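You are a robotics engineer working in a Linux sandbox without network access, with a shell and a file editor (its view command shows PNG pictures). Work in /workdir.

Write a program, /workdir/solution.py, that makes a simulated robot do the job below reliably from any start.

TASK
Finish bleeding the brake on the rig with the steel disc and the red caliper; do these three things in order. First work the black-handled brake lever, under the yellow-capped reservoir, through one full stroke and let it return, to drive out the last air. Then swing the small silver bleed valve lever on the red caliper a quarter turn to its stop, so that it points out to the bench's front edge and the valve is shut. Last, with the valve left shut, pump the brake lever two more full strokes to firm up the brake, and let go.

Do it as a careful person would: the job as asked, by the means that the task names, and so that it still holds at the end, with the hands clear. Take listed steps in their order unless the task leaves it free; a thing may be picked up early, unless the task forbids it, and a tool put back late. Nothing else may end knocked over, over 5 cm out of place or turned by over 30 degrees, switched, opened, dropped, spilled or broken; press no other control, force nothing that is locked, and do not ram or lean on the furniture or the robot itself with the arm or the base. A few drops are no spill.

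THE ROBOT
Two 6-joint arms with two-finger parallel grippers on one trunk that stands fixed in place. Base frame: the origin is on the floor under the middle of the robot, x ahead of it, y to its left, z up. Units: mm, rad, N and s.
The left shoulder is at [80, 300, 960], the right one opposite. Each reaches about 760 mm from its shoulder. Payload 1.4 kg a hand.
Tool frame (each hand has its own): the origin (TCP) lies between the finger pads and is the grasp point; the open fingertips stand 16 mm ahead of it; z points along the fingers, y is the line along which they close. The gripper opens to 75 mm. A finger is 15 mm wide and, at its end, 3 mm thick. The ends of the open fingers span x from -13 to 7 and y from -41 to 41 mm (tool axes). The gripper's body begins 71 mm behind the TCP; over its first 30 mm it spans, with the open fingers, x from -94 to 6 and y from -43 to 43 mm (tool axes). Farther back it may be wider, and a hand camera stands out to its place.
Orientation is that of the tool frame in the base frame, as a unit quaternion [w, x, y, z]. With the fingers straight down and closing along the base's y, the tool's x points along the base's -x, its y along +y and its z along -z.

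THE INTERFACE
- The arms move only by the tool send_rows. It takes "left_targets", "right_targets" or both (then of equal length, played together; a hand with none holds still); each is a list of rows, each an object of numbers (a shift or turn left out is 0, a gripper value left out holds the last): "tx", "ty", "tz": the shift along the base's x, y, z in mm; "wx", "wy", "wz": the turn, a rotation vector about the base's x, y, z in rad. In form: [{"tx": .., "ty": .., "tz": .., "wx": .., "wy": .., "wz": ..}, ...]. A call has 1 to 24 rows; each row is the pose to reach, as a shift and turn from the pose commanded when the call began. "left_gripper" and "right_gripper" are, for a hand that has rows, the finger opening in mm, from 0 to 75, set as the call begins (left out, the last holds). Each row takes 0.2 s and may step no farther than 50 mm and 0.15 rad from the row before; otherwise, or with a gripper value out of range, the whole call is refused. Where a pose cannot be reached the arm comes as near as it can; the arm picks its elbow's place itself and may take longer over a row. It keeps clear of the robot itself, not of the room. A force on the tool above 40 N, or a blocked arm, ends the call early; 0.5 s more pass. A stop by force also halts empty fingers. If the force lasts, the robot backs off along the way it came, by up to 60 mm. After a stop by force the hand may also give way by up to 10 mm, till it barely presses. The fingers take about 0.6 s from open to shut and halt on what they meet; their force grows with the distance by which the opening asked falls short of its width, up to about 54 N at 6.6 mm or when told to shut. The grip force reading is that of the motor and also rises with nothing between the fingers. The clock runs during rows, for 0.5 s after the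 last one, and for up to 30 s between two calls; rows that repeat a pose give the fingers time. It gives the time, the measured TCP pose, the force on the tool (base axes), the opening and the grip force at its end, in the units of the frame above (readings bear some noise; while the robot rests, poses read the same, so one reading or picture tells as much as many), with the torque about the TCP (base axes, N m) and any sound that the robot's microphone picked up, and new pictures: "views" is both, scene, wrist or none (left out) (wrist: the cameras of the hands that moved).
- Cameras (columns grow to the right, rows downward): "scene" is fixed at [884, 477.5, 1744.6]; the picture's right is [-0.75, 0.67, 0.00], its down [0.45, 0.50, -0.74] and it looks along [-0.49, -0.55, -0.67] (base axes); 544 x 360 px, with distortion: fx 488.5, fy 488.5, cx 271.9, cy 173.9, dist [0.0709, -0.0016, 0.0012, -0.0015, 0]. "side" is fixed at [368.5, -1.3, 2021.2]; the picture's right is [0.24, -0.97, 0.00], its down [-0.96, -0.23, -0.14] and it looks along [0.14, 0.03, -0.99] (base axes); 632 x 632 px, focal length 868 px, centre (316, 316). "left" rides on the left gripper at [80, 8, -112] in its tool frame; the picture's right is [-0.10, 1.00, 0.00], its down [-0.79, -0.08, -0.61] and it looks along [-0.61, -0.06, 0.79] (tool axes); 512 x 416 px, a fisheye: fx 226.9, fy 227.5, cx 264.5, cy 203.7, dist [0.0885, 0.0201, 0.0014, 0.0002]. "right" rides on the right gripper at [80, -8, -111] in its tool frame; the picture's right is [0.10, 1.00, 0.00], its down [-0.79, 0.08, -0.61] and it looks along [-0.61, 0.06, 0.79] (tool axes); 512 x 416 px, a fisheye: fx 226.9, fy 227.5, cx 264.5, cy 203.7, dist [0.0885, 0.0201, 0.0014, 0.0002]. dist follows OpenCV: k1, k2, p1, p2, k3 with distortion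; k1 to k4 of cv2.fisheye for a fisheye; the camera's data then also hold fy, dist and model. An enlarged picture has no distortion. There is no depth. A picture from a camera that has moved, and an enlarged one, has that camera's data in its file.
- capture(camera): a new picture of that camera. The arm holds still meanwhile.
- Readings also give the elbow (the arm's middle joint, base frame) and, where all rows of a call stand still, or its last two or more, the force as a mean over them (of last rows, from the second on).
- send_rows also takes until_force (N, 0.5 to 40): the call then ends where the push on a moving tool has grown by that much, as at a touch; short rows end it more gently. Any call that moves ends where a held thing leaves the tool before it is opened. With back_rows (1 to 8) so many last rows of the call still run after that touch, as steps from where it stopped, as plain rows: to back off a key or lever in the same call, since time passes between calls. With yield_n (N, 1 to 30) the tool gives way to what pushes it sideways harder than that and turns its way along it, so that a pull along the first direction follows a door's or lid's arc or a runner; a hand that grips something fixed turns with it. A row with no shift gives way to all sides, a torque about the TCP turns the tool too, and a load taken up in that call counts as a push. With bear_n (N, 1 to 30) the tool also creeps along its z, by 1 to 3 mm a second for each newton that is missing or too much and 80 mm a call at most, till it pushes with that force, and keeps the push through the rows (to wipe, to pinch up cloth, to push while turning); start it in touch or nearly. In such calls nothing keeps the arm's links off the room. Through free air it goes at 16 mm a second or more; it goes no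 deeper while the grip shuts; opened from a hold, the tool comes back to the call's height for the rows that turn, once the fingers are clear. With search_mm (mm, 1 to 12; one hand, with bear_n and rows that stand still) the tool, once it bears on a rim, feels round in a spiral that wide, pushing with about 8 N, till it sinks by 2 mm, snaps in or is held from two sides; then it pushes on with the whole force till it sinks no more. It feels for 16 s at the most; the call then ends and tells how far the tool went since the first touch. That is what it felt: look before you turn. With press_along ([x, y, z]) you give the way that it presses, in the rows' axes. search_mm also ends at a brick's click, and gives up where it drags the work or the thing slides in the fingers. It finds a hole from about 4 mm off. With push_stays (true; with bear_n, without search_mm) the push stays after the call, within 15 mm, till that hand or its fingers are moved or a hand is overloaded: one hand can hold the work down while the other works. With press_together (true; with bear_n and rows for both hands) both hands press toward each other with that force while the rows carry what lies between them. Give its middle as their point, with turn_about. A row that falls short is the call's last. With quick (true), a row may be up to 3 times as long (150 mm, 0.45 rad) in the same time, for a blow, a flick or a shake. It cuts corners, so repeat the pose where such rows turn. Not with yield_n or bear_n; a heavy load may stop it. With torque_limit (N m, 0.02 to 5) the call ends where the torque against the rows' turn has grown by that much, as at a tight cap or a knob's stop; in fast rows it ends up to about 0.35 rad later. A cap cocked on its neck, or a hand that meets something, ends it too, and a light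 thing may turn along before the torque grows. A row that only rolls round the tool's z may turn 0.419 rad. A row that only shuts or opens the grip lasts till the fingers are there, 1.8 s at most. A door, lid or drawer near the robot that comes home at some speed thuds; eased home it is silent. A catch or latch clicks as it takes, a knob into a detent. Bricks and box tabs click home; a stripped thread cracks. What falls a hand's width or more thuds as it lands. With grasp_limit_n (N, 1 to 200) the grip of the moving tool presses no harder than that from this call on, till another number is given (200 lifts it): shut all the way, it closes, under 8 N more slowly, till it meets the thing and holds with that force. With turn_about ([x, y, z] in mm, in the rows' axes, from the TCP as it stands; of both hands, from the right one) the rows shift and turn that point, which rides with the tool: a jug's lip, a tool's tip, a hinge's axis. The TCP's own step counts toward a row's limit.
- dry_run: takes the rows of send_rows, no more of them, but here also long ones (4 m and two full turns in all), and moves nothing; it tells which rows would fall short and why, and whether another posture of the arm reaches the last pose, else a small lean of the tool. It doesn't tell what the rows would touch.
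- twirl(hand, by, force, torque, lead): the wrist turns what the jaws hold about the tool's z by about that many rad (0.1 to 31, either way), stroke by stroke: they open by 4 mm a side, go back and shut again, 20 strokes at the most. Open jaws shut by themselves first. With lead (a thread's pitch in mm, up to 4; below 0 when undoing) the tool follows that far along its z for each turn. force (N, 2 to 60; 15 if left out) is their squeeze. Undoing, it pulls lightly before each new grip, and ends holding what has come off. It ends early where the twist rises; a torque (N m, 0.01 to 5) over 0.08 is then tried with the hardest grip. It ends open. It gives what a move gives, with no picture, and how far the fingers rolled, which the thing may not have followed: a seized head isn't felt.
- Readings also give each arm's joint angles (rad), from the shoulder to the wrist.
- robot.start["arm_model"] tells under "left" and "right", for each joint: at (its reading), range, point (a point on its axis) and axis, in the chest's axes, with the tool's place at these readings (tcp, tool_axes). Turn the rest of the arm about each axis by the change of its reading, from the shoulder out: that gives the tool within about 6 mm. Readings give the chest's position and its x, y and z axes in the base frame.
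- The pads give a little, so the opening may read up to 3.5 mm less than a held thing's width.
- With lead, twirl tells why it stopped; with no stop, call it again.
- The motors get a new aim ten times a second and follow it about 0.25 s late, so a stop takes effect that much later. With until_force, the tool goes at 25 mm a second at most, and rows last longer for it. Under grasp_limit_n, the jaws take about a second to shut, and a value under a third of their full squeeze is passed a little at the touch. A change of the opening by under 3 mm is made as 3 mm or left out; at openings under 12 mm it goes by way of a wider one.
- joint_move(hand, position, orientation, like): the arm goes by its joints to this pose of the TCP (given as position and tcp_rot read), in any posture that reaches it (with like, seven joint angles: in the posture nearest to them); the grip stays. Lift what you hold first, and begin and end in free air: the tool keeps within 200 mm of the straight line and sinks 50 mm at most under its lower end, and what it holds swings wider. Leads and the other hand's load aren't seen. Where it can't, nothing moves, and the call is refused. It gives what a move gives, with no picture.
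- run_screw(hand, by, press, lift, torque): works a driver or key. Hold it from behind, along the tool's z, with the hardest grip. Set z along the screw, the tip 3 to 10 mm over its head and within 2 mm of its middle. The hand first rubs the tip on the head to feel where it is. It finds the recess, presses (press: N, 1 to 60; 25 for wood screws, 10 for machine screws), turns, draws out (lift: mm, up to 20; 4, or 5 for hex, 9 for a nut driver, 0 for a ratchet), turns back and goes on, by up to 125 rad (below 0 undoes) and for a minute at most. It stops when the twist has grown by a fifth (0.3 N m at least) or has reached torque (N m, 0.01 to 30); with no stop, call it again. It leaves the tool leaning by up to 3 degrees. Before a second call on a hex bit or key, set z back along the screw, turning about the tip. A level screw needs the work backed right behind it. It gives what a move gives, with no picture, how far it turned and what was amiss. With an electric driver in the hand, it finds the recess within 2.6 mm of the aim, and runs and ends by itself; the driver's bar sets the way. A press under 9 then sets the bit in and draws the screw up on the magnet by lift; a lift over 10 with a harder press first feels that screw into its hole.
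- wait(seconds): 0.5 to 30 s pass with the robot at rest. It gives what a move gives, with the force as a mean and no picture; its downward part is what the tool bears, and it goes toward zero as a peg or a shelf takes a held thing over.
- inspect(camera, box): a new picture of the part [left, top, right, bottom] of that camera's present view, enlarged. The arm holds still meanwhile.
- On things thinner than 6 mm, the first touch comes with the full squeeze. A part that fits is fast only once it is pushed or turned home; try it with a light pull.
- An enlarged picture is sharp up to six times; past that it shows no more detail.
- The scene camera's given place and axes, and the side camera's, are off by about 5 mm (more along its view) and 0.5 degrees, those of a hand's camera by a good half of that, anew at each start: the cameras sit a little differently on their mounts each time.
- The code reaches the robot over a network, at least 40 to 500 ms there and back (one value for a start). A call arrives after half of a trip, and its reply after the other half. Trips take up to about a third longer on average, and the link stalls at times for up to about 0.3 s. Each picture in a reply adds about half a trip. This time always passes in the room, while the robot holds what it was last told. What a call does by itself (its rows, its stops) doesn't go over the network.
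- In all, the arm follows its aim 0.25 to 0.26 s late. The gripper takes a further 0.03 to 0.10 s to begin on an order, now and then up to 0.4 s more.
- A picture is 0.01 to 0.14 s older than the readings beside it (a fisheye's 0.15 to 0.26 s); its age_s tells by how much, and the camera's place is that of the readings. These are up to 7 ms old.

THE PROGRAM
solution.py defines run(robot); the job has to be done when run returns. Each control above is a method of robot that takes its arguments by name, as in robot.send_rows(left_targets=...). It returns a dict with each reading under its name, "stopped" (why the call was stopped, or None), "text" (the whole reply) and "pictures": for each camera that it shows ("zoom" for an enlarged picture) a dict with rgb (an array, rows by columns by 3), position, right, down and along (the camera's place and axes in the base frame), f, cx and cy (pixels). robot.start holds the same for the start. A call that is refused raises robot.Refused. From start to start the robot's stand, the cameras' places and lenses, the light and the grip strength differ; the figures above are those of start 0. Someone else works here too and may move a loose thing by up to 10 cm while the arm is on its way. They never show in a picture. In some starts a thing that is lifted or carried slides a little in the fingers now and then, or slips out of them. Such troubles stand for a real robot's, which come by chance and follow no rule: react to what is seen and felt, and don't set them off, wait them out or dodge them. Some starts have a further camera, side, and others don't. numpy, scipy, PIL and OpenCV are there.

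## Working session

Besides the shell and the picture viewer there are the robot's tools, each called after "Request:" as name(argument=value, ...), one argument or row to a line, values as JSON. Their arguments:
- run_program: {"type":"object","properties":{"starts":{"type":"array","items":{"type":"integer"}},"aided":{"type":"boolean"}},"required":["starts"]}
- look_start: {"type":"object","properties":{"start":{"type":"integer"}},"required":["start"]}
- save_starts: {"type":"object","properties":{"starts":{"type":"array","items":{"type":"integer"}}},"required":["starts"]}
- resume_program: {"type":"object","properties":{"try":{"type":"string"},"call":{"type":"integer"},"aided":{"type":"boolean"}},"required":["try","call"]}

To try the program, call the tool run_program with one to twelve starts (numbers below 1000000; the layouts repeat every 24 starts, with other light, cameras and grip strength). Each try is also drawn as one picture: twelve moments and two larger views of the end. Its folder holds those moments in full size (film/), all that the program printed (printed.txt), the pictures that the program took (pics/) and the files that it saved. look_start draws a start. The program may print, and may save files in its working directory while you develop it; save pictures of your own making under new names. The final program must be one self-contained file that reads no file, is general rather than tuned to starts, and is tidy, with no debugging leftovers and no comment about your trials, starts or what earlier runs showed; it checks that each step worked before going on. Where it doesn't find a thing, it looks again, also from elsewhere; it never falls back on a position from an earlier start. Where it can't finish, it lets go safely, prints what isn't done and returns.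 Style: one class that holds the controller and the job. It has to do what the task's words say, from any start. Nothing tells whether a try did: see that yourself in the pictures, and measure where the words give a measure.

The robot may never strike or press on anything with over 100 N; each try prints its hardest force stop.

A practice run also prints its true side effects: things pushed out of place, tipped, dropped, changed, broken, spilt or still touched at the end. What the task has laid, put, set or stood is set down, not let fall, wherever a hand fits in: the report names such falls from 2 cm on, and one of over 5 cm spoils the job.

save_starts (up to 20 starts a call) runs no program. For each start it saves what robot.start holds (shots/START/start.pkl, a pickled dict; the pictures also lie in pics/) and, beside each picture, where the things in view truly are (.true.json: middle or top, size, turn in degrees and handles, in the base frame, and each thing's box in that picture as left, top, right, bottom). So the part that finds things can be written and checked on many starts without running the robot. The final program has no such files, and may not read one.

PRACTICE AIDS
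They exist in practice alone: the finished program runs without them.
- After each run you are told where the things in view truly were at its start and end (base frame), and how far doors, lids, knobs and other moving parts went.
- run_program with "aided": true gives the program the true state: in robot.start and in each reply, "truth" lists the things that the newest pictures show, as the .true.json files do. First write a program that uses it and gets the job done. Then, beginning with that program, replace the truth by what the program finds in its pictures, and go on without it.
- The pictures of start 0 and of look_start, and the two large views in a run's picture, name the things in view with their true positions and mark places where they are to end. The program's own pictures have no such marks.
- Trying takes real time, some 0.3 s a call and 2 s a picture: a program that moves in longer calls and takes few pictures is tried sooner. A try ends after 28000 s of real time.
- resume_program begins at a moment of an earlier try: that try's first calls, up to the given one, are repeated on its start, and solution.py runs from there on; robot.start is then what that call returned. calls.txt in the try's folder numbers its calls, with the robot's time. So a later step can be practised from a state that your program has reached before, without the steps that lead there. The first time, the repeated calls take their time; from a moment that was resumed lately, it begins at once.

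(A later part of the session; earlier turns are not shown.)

```bash
cd /workdir && ls && cat mk.sh && cat head.py && cat cls.py
```

```text
P.json
P2.json
P3.json
ba.py
base.py
bundle.py
bundle2.py
cls.py
comp.py
data
dev.py
g1.txt
g2.txt
geo.py
gt.py
head.py
hposes.pkl
kin.py
lt.py
m.jpg
m_scene.jpg
m_side.jpg
mk.sh
mont.py
pics
poses.pkl
runs
shots
solution.py
start0
summ.py
t1.py
t2.py
tab.py
vision.py
vt.py
#!/bin/sh
cd /workdir
{ cat head.py cls.py; echo; sed '1{/^$/d}' vision.py; cat ${1:-dev.py}; } > solution.py
python3 -c "import ast;ast.parse(open('solution.py').read())"
"""Finish bleeding the brake: one stroke, shut the bleed valve, two more strokes.

The rig is described by a few convex solids, whose outlines are fitted to the camera pictures.
A fit tells where the rig stands, how far its levers are turned, and where a hand truly is beside
it, which the arm's readings tell only roughly. The left hand works the brake lever and the right
hand swings the valve.

Units are mm, N and degrees; poses are 4 x 4 matrices. The rig's frame has its origin on the
valve's pivot, x away from the bench's front edge, y toward the reservoir and z up.
"""
import itertools

import cv2
import numpy as np
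from scipy.spatial import ConvexHull
from scipy.spatial.transform import Rotation

LEVER_PIVOT = np.array([-30.0, 235.0, -45.0])
LEVER_SLOPE = 16.0      # of the resting brake lever, above the level
LEVER_TRAVEL = 22.0     # a full stroke
LEVER_WIDTH = 22.0
VALVE_TRAVEL = 90.0     # from along the bench to its front edge
VALVE_WIDTH = 16.0
CAP_CENTRE = np.array([35.0, 185.0, 29.7])
CAP_WIDTH = 62.4
RED, YELLOW, DARK, PLAIN = range(4)
SIDES = {"left": 1, "right": -1}
ROW_KEYS = ("tx", "ty", "tz", "wx", "wy", "wz")


def pose(position=(0, 0, 0), turn=(0, 0, 0)):
    """A pose from a position and a rotation matrix or vector (rad)."""
    result = np.eye(4)
    result[:3, :3] = turn if np.ndim(turn) == 2 else Rotation.from_rotvec(turn).as_matrix()
    result[:3, 3] = position
    return result


def tool_pose(position, heading, tilt):
    """Fingers that close level, tilted from straight down toward the heading."""
    lean = Rotation.from_euler("ZY", [heading, -tilt], degrees=True).as_matrix()
    return pose(position, lean @ np.diag([-1.0, 1.0, -1.0]))


def offset(start, end):
    """The shift and the turn (rad), six numbers, that lead from one pose to another."""
    turn = Rotation.from_matrix(end[:3, :3] @ start[:3, :3].T).as_rotvec()
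    return np.r_[end[:3, 3] - start[:3, 3], turn]


def moved(start, by):
    """The pose that an offset leads to."""
    return pose(start[:3, 3] + by[:3], Rotation.from_rotvec(by[3:]).as_matrix() @ start[:3, :3])


def unit(vectors):
    return vectors / (np.linalg.norm(vectors, axis=-1, keepdims=True) + 1e-9)


def box(low, high, chamfer=0.0):
    middle, half = np.add(low, high) / 2, np.subtract(high, low) / 2
    signs = np.array(list(itertools.product((-1, 1), repeat=3)))
    return ConvexHull(np.vstack([middle + signs * (half - chamfer * (1 - axis)) for axis in np.eye(3)]))


def rod(start, end, radius, sides=24):
    across = np.linalg.svd([np.subtract(end, start)])[2][1:]
    angles = np.arange(sides) * 2 * np.pi / sides
    ring = radius * np.c_[np.cos(angles), np.sin(angles)] @ across
    return ConvexHull(np.vstack([start + ring, end + ring]))


def lever_point(radius, angle):
    """A point on the brake lever's axis, with the lever pressed down by the angle."""
    slope = np.radians(LEVER_SLOPE - angle)
    return LEVER_PIVOT + radius * np.array([-np.cos(slope), 0, np.sin(slope)])


def valve_point(radius, angle):
    """A point on the valve lever's axis, with the lever swung toward shut by the angle."""
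    return -radius * np.array([np.sin(np.radians(angle)), np.cos(np.radians(angle)), 0])


def lever_grasp(angle):
    """The left tool on the brake lever's handle; it tilts less than the lever, as the load bends the arm."""
    return tool_pose(lever_point(145, angle) - (0, 0, 2), 0, 46 + 0.6 * angle)


def valve_grasp(angle):
    """The right tool on the valve lever's handle, as nearly in line with it as the arm allows."""
    return tool_pose(valve_point(68, angle) - (0, 0, 2.5), np.clip(VALVE_TRAVEL - angle, 0, 60), 84)


def rig_parts(lever=0.0, valve=0.0):
    """The rig as convex solids with their colours, without a lever whose angle is None."""
    parts = {
        "caliper": (box((-15.2, -60.3, -67.8), (55.2, 40, -12.9), 12.7), RED),
        "disc": (rod((55, -45, -100), (60.3, -45, -100), 99.9, 48), PLAIN),
        "cap": (rod(CAP_CENTRE - (0, 0, 9.1), CAP_CENTRE + (0, 0, 9.1), CAP_WIDTH / 2), YELLOW),
        "reservoir": (rod(CAP_CENTRE - (0, 0, 58.4), CAP_CENTRE - (0, 0, 9.1), 32), DARK),
        "block": (box((-20, 140, -60), (77, 250, -29.7), 6.6), PLAIN),
        "post": (box((21.1, 181.1, -223.6), (58.2, 218.4, -60)), DARK),
        "plate": (box((-130, -130, -230), (130, 270, -223.6)), PLAIN),
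        "gauge": (rod((-24.8, 90, -170), (0.7, 90, -170), 33.7), PLAIN),
        "jar": (rod((-90, -10, -223.6), (-90, -10, -141), 24.6), PLAIN),
        "lever hub": (rod(LEVER_PIVOT - (0, 11, 0), LEVER_PIVOT + (0, 11, 0), 12.2), PLAIN),
        "valve hub": (rod((0, 0, -8), (0, 0, 8), 9), PLAIN),
    }
    if lever is not None:
        parts["lever shaft"] = rod(LEVER_PIVOT, lever_point(67.7, lever), 7), PLAIN
        parts["lever handle"] = rod(lever_point(67.7, lever), lever_point(166, lever), LEVER_WIDTH / 2), DARK
    if valve is not None:
        parts["valve shaft"] = rod((0, 0, 0), valve_point(34.4, valve), 4), PLAIN
        parts["valve handle"] = rod(valve_point(34.4, valve), valve_point(85.4, valve), VALVE_WIDTH / 2), PLAIN
    return parts


class BrakeBleeder:
    """The job, the arms' controller, and the fitting of the rig to pictures."""

    ATTEMPTS = 4
    OPENINGS = {"left": 75, "right": 62}
    VIEWS = {"left": tool_pose(LEVER_PIVOT + (-170, 0, 100), 0, 48),
             "right": tool_pose((-110, -100, 70), 30, 65)}
    MOST_FORCE = 35.0
    MOST_LEAD = 170.0           # of the aim ahead of a pushing tool
    FREE_LEAD = np.array([15, 15, 15, 0.05, 0.05, 0.05])    # and ahead of a tool in free air
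    JOINT_STIFFNESS = 80e3      # of the shoulder and the elbow, in N mm per rad
    SURE_MATCH = 0.68           # ends the search for a better fit
    LEAST_MATCH = 0.56          # below this a fit is not believed
    HEADINGS = Rotation.from_euler("z", np.arange(-48, 49, 3)[:, None], degrees=True).as_matrix()

    def __init__(self, robot):
        self.robot = robot
        self.state = dict(robot.start)
        self.random = np.random.default_rng(0)
        self.aim = {hand: self.reading(hand) for hand in SIDES}     # the pose last commanded
        self.error = {hand: np.zeros(6) for hand in SIDES}          # from a tool's true pose to its reading
        self.rig = None                                             # the rig's pose in the base frame
        self.valve = 0.0                                            # how far the valve has been swung

    # The job

    def work(self):
        steps = [("find the rig", self.find_rig),
                 ("work the brake lever through one stroke", lambda: self.pump(1)),
                 ("shut the bleed valve", self.shut_valve),
                 ("pump the brake lever twice more", lambda: self.pump(2))]
        try:
            while steps:
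                steps[0][1]()
                steps.pop(0)
            print("The brake is bled and its valve is shut.")
        except (RuntimeError, self.robot.Refused) as trouble:
            print(f"Not done: {'; '.join(name for name, _ in steps)} ({trouble}).")

    def find_rig(self):
        """Seek the rig with the fixed cameras, then with the raised hands' cameras too."""
        fixed = [name for name in ("side", "scene") if name in self.robot.start["pictures"]]
        found = any(self.sight(self.robot.start["pictures"][name]) for name in fixed)
        for hand, side in SIDES.items():
            self.travel(hand, tool_pose((380, 300 * side, 980), 0, 10), tool_pose((370, 300 * side, 1100), 0, 45))
            self.park(hand)
        for inward, hand in itertools.product((20, 35, 0, -20), SIDES):
            if not found:
                self.park(hand, inward)
                found = any(self.sight(self.capture(name)) for name in [hand] + fixed)
        if not found:
            raise RuntimeError("no camera shows the rig")

    def pump(self, strokes):
        """Work the brake lever through so many full strokes, and see it back at rest."""
        self.survey("left", rig_parts(valve=self.valve))
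        for _ in range(self.ATTEMPTS):
            try:
                held = self.take("left", lever_grasp(0), 35, LEVER_WIDTH)
                while held and strokes:
                    full, held = self.stroke()
                    strokes -= full
            finally:
                self.let_go("left", 35)
            if self.seen_angle("lever", self.survey("left", rig_parts(None, self.valve))) > 3:
                raise RuntimeError("the brake lever does not return")
            if not strokes:
                return self.park("left")
        raise RuntimeError("the brake lever does not go through its stroke")

    def stroke(self):
        """Press the held brake lever and lead it back. Tell whether it got to its stop, and is held at rest."""
        rest, height, error = self.aim["left"], self.reading("left")[2, 3], self.error["left"]
        start, held = self.felt_angle("left"), True
        while held and self.felt_angle("left") - start < LEVER_TRAVEL - 3:
            held = self.push("left", lever_grasp, 10, 5)
        angles, stalled = [0.0], False
        while held and not stalled:
            held = self.push("left", lever_grasp, 7, 2)
            view = self.look("left", rig_parts(None, self.valve))
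            if view:
                angles.append(self.seen_angle("lever", view))
                stalled = angles[-1] > LEVER_TRAVEL - 1 and angles[-1] - angles[-2] < 0.5
        self.error["left"] = error
        self.move("left", [pose((0, 0, 6)) @ rest], 8)
        full = angles[-1] > LEVER_TRAVEL - 1
        return full, full and self.holds("left", LEVER_WIDTH) and self.reading("left")[2, 3] > height - 5

    def shut_valve(self):
        """Swing the valve lever to its stop, and see that it points to the bench's front edge."""
        self.valve = self.seen_angle("valve", self.survey("right", rig_parts(valve=None)))
        for _ in range(self.ATTEMPTS):
            try:
                stalled = self.take("right", valve_grasp(self.valve), 50, VALVE_WIDTH) and self.swing()
            finally:
                self.let_go("right", 55)
            self.valve = self.seen_angle("valve", self.survey("right", rig_parts(valve=None)))
            if self.valve > VALVE_TRAVEL - (5 if stalled else 1.5):
                return self.park("right")
        raise RuntimeError("the valve lever does not reach its stop")

    def swing(self):
        """Lead the held valve lever round. Tell whether it stalled where its stop is."""
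        angles = [self.felt_angle("right")] * 2
        while angles[-1] < VALVE_TRAVEL + 25:
            near = angles[-1] > VALVE_TRAVEL - 8
            held = self.push("right", valve_grasp, *((7, 2) if near else (10, 5)))
            angles.append(self.felt_angle("right"))
            stalled = near and angles[-1] - angles[-3] < 2
            if stalled or not held:
                return stalled
        return False

    # Handling a lever

    def take(self, hand, grasp, standoff, width):
        """Come to a handle by sight and shut the fingers. Tell whether they hold it."""
        before, parts = grasp @ pose((0, 0, -standoff)), rig_parts(valve=self.valve)
        self.travel(hand, self.target(hand, before), opening=self.OPENINGS[hand])
        self.look(hand, parts)
        self.settle(hand, before, 4)
        self.settle(hand, grasp, 4)
        self.look(hand, parts)
        self.settle(hand, grasp, 2)
        self.move(hand, [self.aim[hand]] * 4, opening=0)
        return self.holds(hand, width)

    def holds(self, hand, width):
        return self.state[hand + "_finger_gap"] > width - 4

    def felt_angle(self, hand):
        """The angle of a hand's lever, as the tool's place tells it."""
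        x, y, z = self.place(hand)[:3, 3]
        if hand == "left":
            return LEVER_SLOPE - np.degrees(np.arctan2(z - LEVER_PIVOT[2], LEVER_PIVOT[0] - x))
        return np.degrees(np.arctan2(-x, -y))

    def push(self, hand, grasp, step, row):
        """Aim a step farther along a held lever's arc, and give way to the force across the arc.

        Tell whether the hand can push on: it still holds the lever and is not overloaded.
        """
        angle, force = self.felt_angle(hand), np.array(self.state[hand + "_wrist_force"])
        aim = self.target(hand, grasp(angle))
        way = unit(offset(aim, self.target(hand, grasp(angle + 1)))[:3])
        aim[:3, 3] = self.aim[hand][:3, 3] + step * way + 0.5 * self.give(hand) @ (force - way * (force @ way))
        return (self.move(hand, [aim], row)
                and self.holds(hand, VALVE_WIDTH)
                and np.linalg.norm(self.state[hand + "_wrist_force"]) < self.MOST_FORCE
                and np.linalg.norm(offset(self.reading(hand), aim)[:3]) < self.MOST_LEAD)

    def let_go(self, hand, standoff):
        """Stop pushing, open the fingers and draw straight back."""
        self.move(hand, [self.reading(hand)], 10)
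        self.move(hand, [self.aim[hand]] * 3, opening=self.OPENINGS[hand])
        self.aim[hand] = self.reading(hand)
        self.move(hand, [self.aim[hand] @ pose((0, 0, -standoff))], 15)

    # The arms

    def reading(self, hand):
        """A tool's pose in the base frame, as the motors tell it."""
        turn = Rotation.from_quat(np.roll(self.state[hand + "_tcp_rot"], -1))
        return pose(self.state[hand + "_position"], turn.as_matrix())

    def place(self, hand):
        """A tool's true pose in the rig's frame."""
        return np.linalg.inv(self.rig) @ moved(self.reading(hand), -self.error[hand])

    def target(self, hand, place):
        """What a tool reads when it truly has this pose in the rig's frame."""
        return moved(self.rig @ place, self.error[hand])

    def give(self, hand):
        """The matrix that tells how far the soft shoulder and elbow give under a force on the tool."""
        model, angles = self.robot.start["arm_model"][hand], self.state[hand + "_joint angles"]
        link = pose(self.state["chest position"], np.transpose(self.state["chest axes"]))
        sweeps = []
        for angle, at, point, axis in zip(angles[:4], model["at"], model["point"], model["axis"]):
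            link = link @ pose(point, np.multiply(axis, angle - at))
            sweeps.append(np.cross(link[:3, :3] @ axis, self.state[hand + "_position"] - link[:3, 3]))
            link = link @ pose(np.negative(point))
        return np.transpose(sweeps) @ sweeps / self.JOINT_STIFFNESS

    def move(self, hand, aims, row=30.0, opening=None):
        """Command a hand through poses, in rows no longer than given. Tell whether nothing stopped it."""
        path = [self.aim[hand]]
        for aim in aims:
            start, way = path[-1], offset(path[-1], aim)
            count = int(max(np.linalg.norm(way[:3]) / row, np.linalg.norm(way[3:]) / 0.12)) + 1
            path += [moved(start, way * (index + 1) / count) for index in range(count)]
        grip = {} if opening is None else {hand + "_gripper": opening}
        for first in range(1, len(path), 24):
            part = path[first:first + 24]
            rows = [dict(zip(ROW_KEYS, offset(self.aim[hand], aim).tolist())) for aim in part]
            self.state.update(self.robot.send_rows(**{hand + "_targets": rows}, **grip))
            if self.state["stopped"]:
                self.aim[hand] = self.reading(hand)
                return False
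            self.aim[hand] = part[-1]
        return True

    def travel(self, hand, *aims, opening=None):
        """Move through free air."""
        if not self.move(hand, aims, opening=opening):
            raise RuntimeError(f"the {hand} arm was stopped on its way")

    def settle(self, hand, place, tolerance):
        """Bring a tool to a pose in the rig's frame, aiming past it by what the joints' friction holds back."""
        target = self.target(hand, place)
        for _ in range(8):
            if abs(offset(self.reading(hand), target)[:3]).max() < tolerance:
                break
            lead = offset(self.reading(hand), self.aim[hand]).clip(-self.FREE_LEAD, self.FREE_LEAD)
            if not self.move(hand, [moved(target, lead)], 12):
                break

    def park(self, hand, inward=20):
        """Hold a hand high before the trunk and clear of the bench, with its camera toward the bench."""
        self.travel(hand, tool_pose((380, 280 * SIDES[hand], 1200), -inward * SIDES[hand], 60))

    # Seeing

    def capture(self, camera):
        """A picture taken once the arms have come to rest."""
        self.state.update(self.robot.wait(seconds=0.5))
        return self.robot.capture(camera=camera)["pictures"][camera]

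    def sight(self, picture):
        """Seek the rig anywhere in a picture. Tell whether it was found."""
        picture = self.prepare(picture)
        camera, match = self.best_fit(picture, self.by_cap(picture), rig_parts())
        if match >= self.LEAST_MATCH:
            rig = picture["pose"] @ np.linalg.inv(camera)
            self.rig = pose(rig[:3, 3], (0, 0, np.arctan2(rig[1, 0], rig[0, 0])))
        return match >= self.LEAST_MATCH

    def look(self, hand, parts, anywhere=False):
        """Learn from its camera where a hand truly is. Give the picture and the camera's pose, or None."""
        picture = self.prepare(self.capture(hand))
        mount = np.linalg.inv(self.reading(hand)) @ picture["pose"]
        guesses = [self.place(hand) @ mount]
        guesses += self.by_colour(picture, guesses[0], parts, self.place(hand)[:3, 3])
        camera, match = self.best_fit(picture, guesses + (self.by_cap(picture) if anywhere else []), parts)
        if match < self.LEAST_MATCH:
            return None
        self.error[hand] = offset(self.rig @ camera @ np.linalg.inv(mount), self.reading(hand))
        return picture, camera

    def survey(self, hand, parts):
        """Look at the whole rig from before a hand's lever, and from other places if it does not show."""
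        for shift in [(0, 0, 0), (-30, 0, 20), (-50, 40, 40), (-50, -40, 40), (-90, 0, 30)]:
            self.travel(hand, self.target(hand, pose(shift) @ self.VIEWS[hand]))
            view = self.look(hand, parts, anywhere=any(shift))
            if view:
                return view
        raise RuntimeError(f"the {hand} hand's camera does not show the rig")

    def seen_angle(self, name, view):
        """The angle of the "lever" or the "valve" at which its handle's outline lies best on edges."""
        travel = LEVER_TRAVEL if name == "lever" else VALVE_TRAVEL
        angles, scores = np.linspace(-0.08, 1.08, 110) * travel, []
        for angle in angles:
            outline = self.outline(*view, rig_parts(**{"valve": self.valve, name: angle}), 2.0)
            handle = [values[outline[3] == name + " handle"] for values in outline]
            scores.append(self.support(*view, handle))
        return float(angles[np.argmax(scores)])
```

```bash
cd /workdir && cat vision.py && cat dev.py && cat summ.py
```

```text
    # Fitting solids to a picture

    @staticmethod
    def prepare(picture):
        """Add the camera's pose, and maps of tone and of how red, yellow and dark each pixel is."""
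        rgb = cv2.GaussianBlur(picture["rgb"].astype(np.float32), (0, 0), 0.8)
        red, green, blue = rgb.transpose(2, 0, 1)
        total = red + green + blue + 30
        colours = np.dstack([((red - np.maximum(green, blue)) / total - 0.15) / 0.2,
                             ((np.minimum(red, green) - blue) / np.sqrt(total) - 2.2) / 1.8,
                             (280 - total) / 160]).clip(0, 1)
        axes = np.array([picture["right"], picture["down"], picture["along"]]).T
        return dict(picture, colours=colours, tone=16 * np.sqrt(rgb + 8),
                    pose=pose(picture["position"], Rotation.from_matrix(axes).as_matrix()))

    @staticmethod
    def project(picture, camera, points):
        """The pixels at which points show, from one camera pose or from a stack of them."""
        x, y, z = np.moveaxis((points - camera[..., None, :3, 3]) @ camera[..., :3, :3], -1, 0)
        k = picture.get("dist")
        if picture.get("model") == "fisheye":
            side = np.hypot(x, y) + 1e-9
            angle = np.arctan2(side, z)
            scale = angle * np.polyval([*k[3::-1], 1], angle ** 2) / side
            u, v = x * scale, y * scale
        else:
            u, v = x / np.maximum(z, 1e-3), y / np.maximum(z, 1e-3)
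            if k is not None:
                square = np.minimum(u * u + v * v, 4)
                scale = np.polyval([k[4], k[1], k[0], 1], square) + 2 * (k[2] * v + k[3] * u)
                u, v = u * scale + k[3] * square, v * scale + k[2] * square
        return np.stack([picture["cx"] + picture["f"] * u,
                         picture["cy"] + picture.get("fy", picture["f"]) * v], -1)

    @staticmethod
    def sample(layers, pixels):
        u, v = np.moveaxis(pixels.clip(-9, 9999).astype(np.float32), -1, 0)
        return cv2.remap(layers, u, v, cv2.INTER_LINEAR, borderMode=cv2.BORDER_REPLICATE)

    def outline(self, picture, camera, parts, spacing=4.0):
        """Points on the parts' visible outlines, with their tangents, colours and parts' names."""
        eye = np.r_[camera[:3, 3], 1]
        found = []
        for name, (solid, colour) in parts.items():
            front = solid.equations @ eye > 0
            faces, corners = np.nonzero(front[:, None] & ~front[solid.neighbors])
            start, end = (solid.points[solid.simplices[faces, (corners + i) % 3]] for i in (1, 2))
            span = self.project(picture, camera, end) - self.project(picture, camera, start)
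            lengths = np.linalg.norm(span, axis=1).clip(1e-3, 600)
            along = np.arange(spacing / 2, lengths.sum(), spacing)
            edge = np.searchsorted(lengths.cumsum(), along)
            back = (lengths.cumsum()[edge] - along) / lengths[edge]
            points = end[edge] + (start - end)[edge] * back[:, None]
            tangents = unit(end - start)[edge]
            inside = solid.points.mean(0)
            tangents *= np.sign(np.sum(np.cross(points - inside, tangents) * (points - eye[:3]), 1))[:, None]
            found.append((points, tangents, np.full(len(edge), colour), np.full(len(edge), name)))
        points, tangents, colours, names = map(np.concatenate, zip(*found))
        pixels = self.project(picture, camera, points)
        seen = np.all((pixels > 3) & (pixels < np.array(picture["rgb"].shape[1::-1]) - 4), 1)
        for name, (solid, _) in parts.items():
            near = solid.equations @ eye + 0.3
            far = points @ solid.equations[:, :3].T + solid.equations[:, 3] + 0.3
            crossing = near / (near - far + 1e-12)
            enters = np.where(near > far, crossing, 0).max(1)
            leaves = np.where(near < far, crossing, 1).min(1)
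            seen &= (enters >= np.minimum(leaves, 1)) | (names == name)
        return points[seen], tangents[seen], colours[seen], names[seen]

    def edges(self, picture, camera, outline, reach):
        """For each outline point: its outward normal, the way along it to an edge, the edge's weight."""
        points, tangents, colours, _ = outline
        pixels = self.project(picture, camera, points)
        sideways = unit(self.project(picture, camera, points + tangents) - pixels)
        normals = sideways[:, ::-1] * (1, -1)
        count = int(5 * reach) + 6
        steps = np.arange(-count, count + 1) / 2
        lines = pixels[:, None] + steps[:, None] * normals[:, None]
        tone = sum(self.sample(picture["tone"], lines + side * sideways[:, None]) for side in (-1.2, 0, 1.2)) / 3
        slope = np.linalg.norm(np.gradient(tone, axis=1) * 2, axis=2)
        rows = np.arange(len(points))
        colour = self.sample(picture["colours"], lines)[rows, :, np.minimum(colours, DARK)]
        fitting = np.where(colours[:, None] == PLAIN, 1, (0.3 + 3 * (colour[:, :-6] - colour[:, 6:])).clip(0.1, 1))
        before, here, after = slope[:, 2:-4], slope[:, 3:-3], slope[:, 4:-2]
        strength = (here >= after) * (here > before) * fitting * here / (here + 12)
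        best = np.argmax(strength * np.exp(-0.5 * (steps[3:-3] / reach) ** 2), 1)
        peak = 0.25 * (before - after) / np.minimum(before - 2 * here + after, -1e-6)
        return normals, steps[3:-3][best] + peak[rows, best].clip(-0.5, 0.5), strength[rows, best] ** 2

    def match(self, picture, camera, outline):
        """The share of an outline that lies on edges."""
        if len(outline[0]) < 10:
            return 0.0
        _, distance, weight = self.edges(picture, camera, outline, 1.5)
        return float(np.mean((abs(distance) < 1) & (weight > 0.06)))

    def support(self, picture, camera, outline):
        """How strong and how near the edges along an outline are."""
        if len(outline[0]) < 10:
            return 0.0
        _, distance, weight = self.edges(picture, camera, outline, 2.0)
        return float(np.mean(np.sqrt(weight) * np.exp(-0.56 * distance ** 2)))

    def align(self, picture, camera, parts, reaches=(8, 5, 3, 2, 1.2), freedom=(10, 10, 10, 0.05, 0.05, 0.05)):
        """Move the camera till the outline lies on edges, sought within ever fewer pixels."""
        nudges = np.diag([0.2, 0.2, 0.2, 0.001, 0.001, 0.001])
        for reach in reaches:
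            outline = self.outline(picture, camera, parts)
            if len(outline[0]) < 30:
                return camera, 0.0
            for _ in range(3):
                normals, distance, weight = self.edges(picture, camera, outline, reach)
                weight = weight / (reach * (1 + (distance / (0.7 * reach)) ** 2)) ** 2
                nudged = np.array([moved(camera, nudge) for nudge in nudges])
                shifts = self.project(picture, nudged, outline[0]) - self.project(picture, camera, outline[0])
                effect = np.sum(shifts * normals, 2) / nudges.diagonal()[:, None]
                system = (effect * weight) @ effect.T + np.diag(1 / np.square(freedom))
                camera = moved(camera, np.linalg.solve(system, effect @ (weight * distance)))
        return camera, self.match(picture, camera, outline)

    def by_colour(self, picture, camera, parts, centre):
        """Turn the camera about a centre, and shift it, till the coloured parts lie on their colours."""
        points, _, colours, names = self.outline(picture, camera, parts, 1.0)
        probes = []
        for name in set(names[colours != PLAIN]):
            rim, (solid, colour) = self.random.choice(points[names == name], 24), parts[name]
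            middle, weight = solid.points.mean(0), 0.4 if colour == DARK else 1.0
            probes += [(middle + 0.75 * (rim - middle), colour, weight),
                       (middle + 1.25 * (rim - middle), colour, -0.6 * weight)]
        probes.sort(key=lambda probe: probe[0].sum())
        mean, spread = np.zeros(6), np.diag(np.square([9, 9, 9, 0.06, 0.06, 0.06]))
        for _ in range(4 if probes else 0):
            tries = self.random.multivariate_normal(mean, spread, 600)
            turns = Rotation.from_rotvec(tries[:, 3:]).as_matrix()
            cameras = np.tile(np.eye(4), (len(tries), 1, 1))
            cameras[:, :3, :3] = turns @ camera[:3, :3]
            cameras[:, :3, 3] = centre + tries[:, :3] + turns @ (camera[:3, 3] - centre)
            score = sum(weight * self.sample(picture["colours"], self.project(picture, cameras, rim))[..., colour].mean(1)
                        for rim, colour, weight in probes)
            best = np.argsort(-score)[:25]
            mean, spread = tries[best].mean(0), 1.5 * np.cov(tries[best].T)
        return list(cameras[best[:3]]) if probes else []

    def by_cap(self, picture):
        """Camera poses beside the rig that would put its cap on a yellow patch and its caliper on red."""
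        grid = np.linspace(-1, 1, 401)
        x, y = (axis.ravel() for axis in np.meshgrid(grid, grid))
        rays = unit(np.c_[2 * x, 2 * y, 1 - x * x - y * y])
        rays = rays[rays[:, 2] > 0.25]
        ray_pixels = self.project(picture, np.eye(4), rays)
        parts = rig_parts()
        probes = [(solid.points.mean(0) + 0.5 * (solid.points[::5] - solid.points.mean(0)), colour)
                  for solid, colour in parts.values() if colour in (RED, DARK)]
        guesses = []
        for level in (0.15, 0.5, 0.95):
            mask = (picture["colours"][..., YELLOW] > level).astype(np.uint8)
            for patch in cv2.findContours(mask, cv2.RETR_EXTERNAL, cv2.CHAIN_APPROX_NONE)[0]:
                middle, sides, _ = cv2.minAreaRect(patch)
                if min(sides) < 3 or not 8 < max(sides) < 200:
                    continue
                ray = picture["pose"][:3, :3] @ rays[np.argmin(np.sum((ray_pixels - middle) ** 2, 1))]
                distance = CAP_WIDTH * picture["f"] / (max(sides) + 1)
                cameras = []
                for factor, turn in itertools.product(np.geomspace(0.8, 1.35, 12), self.HEADINGS):
                    cap = picture["position"] + ray * distance * factor
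                    cameras.append(pose(CAP_CENTRE - turn @ cap, turn) @ picture["pose"])
                cameras = np.array(cameras)
                score = sum((3 if colour == RED else 0.5)
                            * self.sample(picture["colours"], self.project(picture, cameras, points))[..., colour].mean(1)
                            for points, colour in probes)
                guesses.append((score.max(), cameras[score.argmax()]))
        return [camera for _, camera in sorted(guesses, key=lambda guess: -guess[0])[:8]]

    def best_fit(self, picture, cameras, parts):
        """The best fit, and its match, that the camera poses or random leaps from their fits lead to."""
        fits = [self.align(picture, camera, parts) for camera in cameras]
        for leap in range(40 if fits else 0):
            fits.sort(key=lambda fit: -fit[1])
            if fits[0][1] > self.SURE_MATCH and leap >= 6:
                break
            camera = fits[0 if leap % 2 else self.random.integers(min(len(fits), 4))][0]
            centre = parts[self.random.choice(["cap", "caliper"])][0].points.mean(0)
            turn = Rotation.from_rotvec(self.random.normal(0, (0.02, 0.02, 0.06))).as_matrix()
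            away = turn @ (camera[:3, 3] - centre) * self.random.lognormal(0, 0.06)
            fits.append(self.align(picture, pose(centre + away, turn @ camera[:3, :3]), parts))
        return max(fits, key=lambda fit: fit[1], default=(None, 0.0))


import pickle
np.set_printoptions(precision=1,suppress=True,linewidth=220)
DROP=()
class Dev(BrakeBleeder):
    def __init__(s,robot):
        s.log=open('log.txt','w'); s.D=[]; s.T={}
        for k in DROP: robot.start['pictures'].pop(k,None)
        super().__init__(robot); s.tr()
    def p(s,*a): print('t%.0f'%s.state['time_s'],*a,file=s.log,flush=True)
    def tr(s):
        for t in s.state.get('truth',[]): s.T[t['name']]=t
        return 'L %s V %s G %s'%tuple(s.T.get(n,{}).get('now') for n in ('brake lever','bleed valve lever','brake bleeding rig gauge needle'))
    def push(s,h,*a):
        r=super().push(h,*a)
        s.p(' push',h,r,'%.1f'%s.felt_angle(h),'F',np.array(s.state[h+'_wrist_force']),'lag',offset(s.aim[h],s.reading(h))*[1,1,1,57.3,57.3,57.3],'pl',s.place(h)[:3,3],'gap',s.state[h+'_finger_gap'],s.tr()); return r
    def move(s,h,aims,row=30.,opening=None):
        for k in list(s.state):
            if 'reach' in k or k=='heard': del s.state[k]
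        r=super().move(h,aims,row,opening)
        for k in s.state:
            if 'reach' in k or k=='heard' or (k=='stopped' and s.state[k]): s.p('  !!',k,s.state[k])
        return r
    def best_fit(s,p,*a):
        r=super().best_fit(p,*a); s.q=r[1]; s.pic=({k:v for k,v in p.items() if k not in('tone','colours')},r[0]); return r
    def look(s,h,parts,anywhere=False):
        r=super().look(h,parts,anywhere); s.p('look',h,'%.2f'%s.q,bool(r),'err',s.error[h]*[1,1,1,57.3,57.3,57.3],'pl',s.place(h)[:3,3],s.tr())
        s.D.append((h,*s.pic,s.q,s.tr(),s.reading(h),s.state[h+'_finger_gap'],s.place(h)))
        return r
    def settle(s,h,pl,tol):
        t=s.state['time_s']; super().settle(h,pl,tol); s.p('settle',offset(pl,s.place(h))*[1,1,1,57.3,57.3,57.3],'%.1fs'%(s.state['time_s']-t),s.tr())
    def take(s,h,*a):
        r=super().take(h,*a); s.p('take',h,r,s.state[h+'_finger_gap'],s.state[h+'_gripper_force'],s.place(h)[:3,3],s.tr()); return r
    def stroke(s):
        r=super().stroke(); s.p('stroke',r,s.place('left')[:3,3],np.array(s.state['left_wrist_force']),s.tr()); return r
    def swing(s):
        r=super().swing(); s.p('swing',r,s.tr()); return r
    def let_go(s,h,*a):
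        super().let_go(h,*a); s.p('let go',s.tr())
    def seen_angle(s,n,*a):
        r=super().seen_angle(n,*a); s.p('seen',n,'%.1f'%r,s.tr()); return r
    def sight(s,p):
        r=super().sight(p); s.p('sight',r,'%.2f'%s.q,None if s.rig is None else offset(np.eye(4),s.rig)*[1,1,1,57.3,57.3,57.3]); return r
def run(robot):
    d=Dev(robot)
    try: d.work()
    finally: pickle.dump(d.D,open('looks.pkl','wb'))
import sys,glob,re
for d in sorted(glob.glob('runs/%s_*'%sys.argv[1])):
    L=open(d+'/log.txt').read().split('\n'); print('==',d,open(d+'/printed.txt').read().strip()[-200:])
    seg=[]; looks=[]; seen=[]; other=[]
    for l in L:
        w=l.split()
        if len(w)<2: continue
        T=l.split(' L ')[-1].split()
        if w[1]=='push':
            F=[float(x) for x in re.search(r'F \[(.*?)\]',l).group(1).split()]; seg.append((float(w[4]),sum(x*x for x in F)**.5,T[2],w[3],l.split('gap')[1].split()[0]))
        elif w[1]=='seen': seen.append('%s/%s'%(w[3],T[0] if w[2]=='lever' else T[2]))
        elif w[1] in('stroke','swing'):
            print('  ',' '.join(w[:4 if w[1]=='stroke' else 3]).replace('np.True_','T').replace('True','T'),'n',len(seg),'Fmax %.0f'%max(s[1] for s in seg),'felt',' '.join('%.1f'%s[0]+('/'+s[2] if w[1]=='swing' else '') for s in seg[-4:]),'gap',seg[-1][4],'seen',*seen,'back',T[0] if w[1]=='stroke' else ''); seg=[];seen=[]
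        elif w[1]=='look': looks.append(w[2][0]+w[3][1:]+('' if w[4]=='True' else '!'))
        elif '!!' in l and 'thud' in l: looks.append('thud')
        elif '!!' in l or 'False' in l or 'take right' in l or w[1]=='sight': print('  ',l[:150])
    print('  ',' '.join(looks),*seen,L[-2].split()[0])
```

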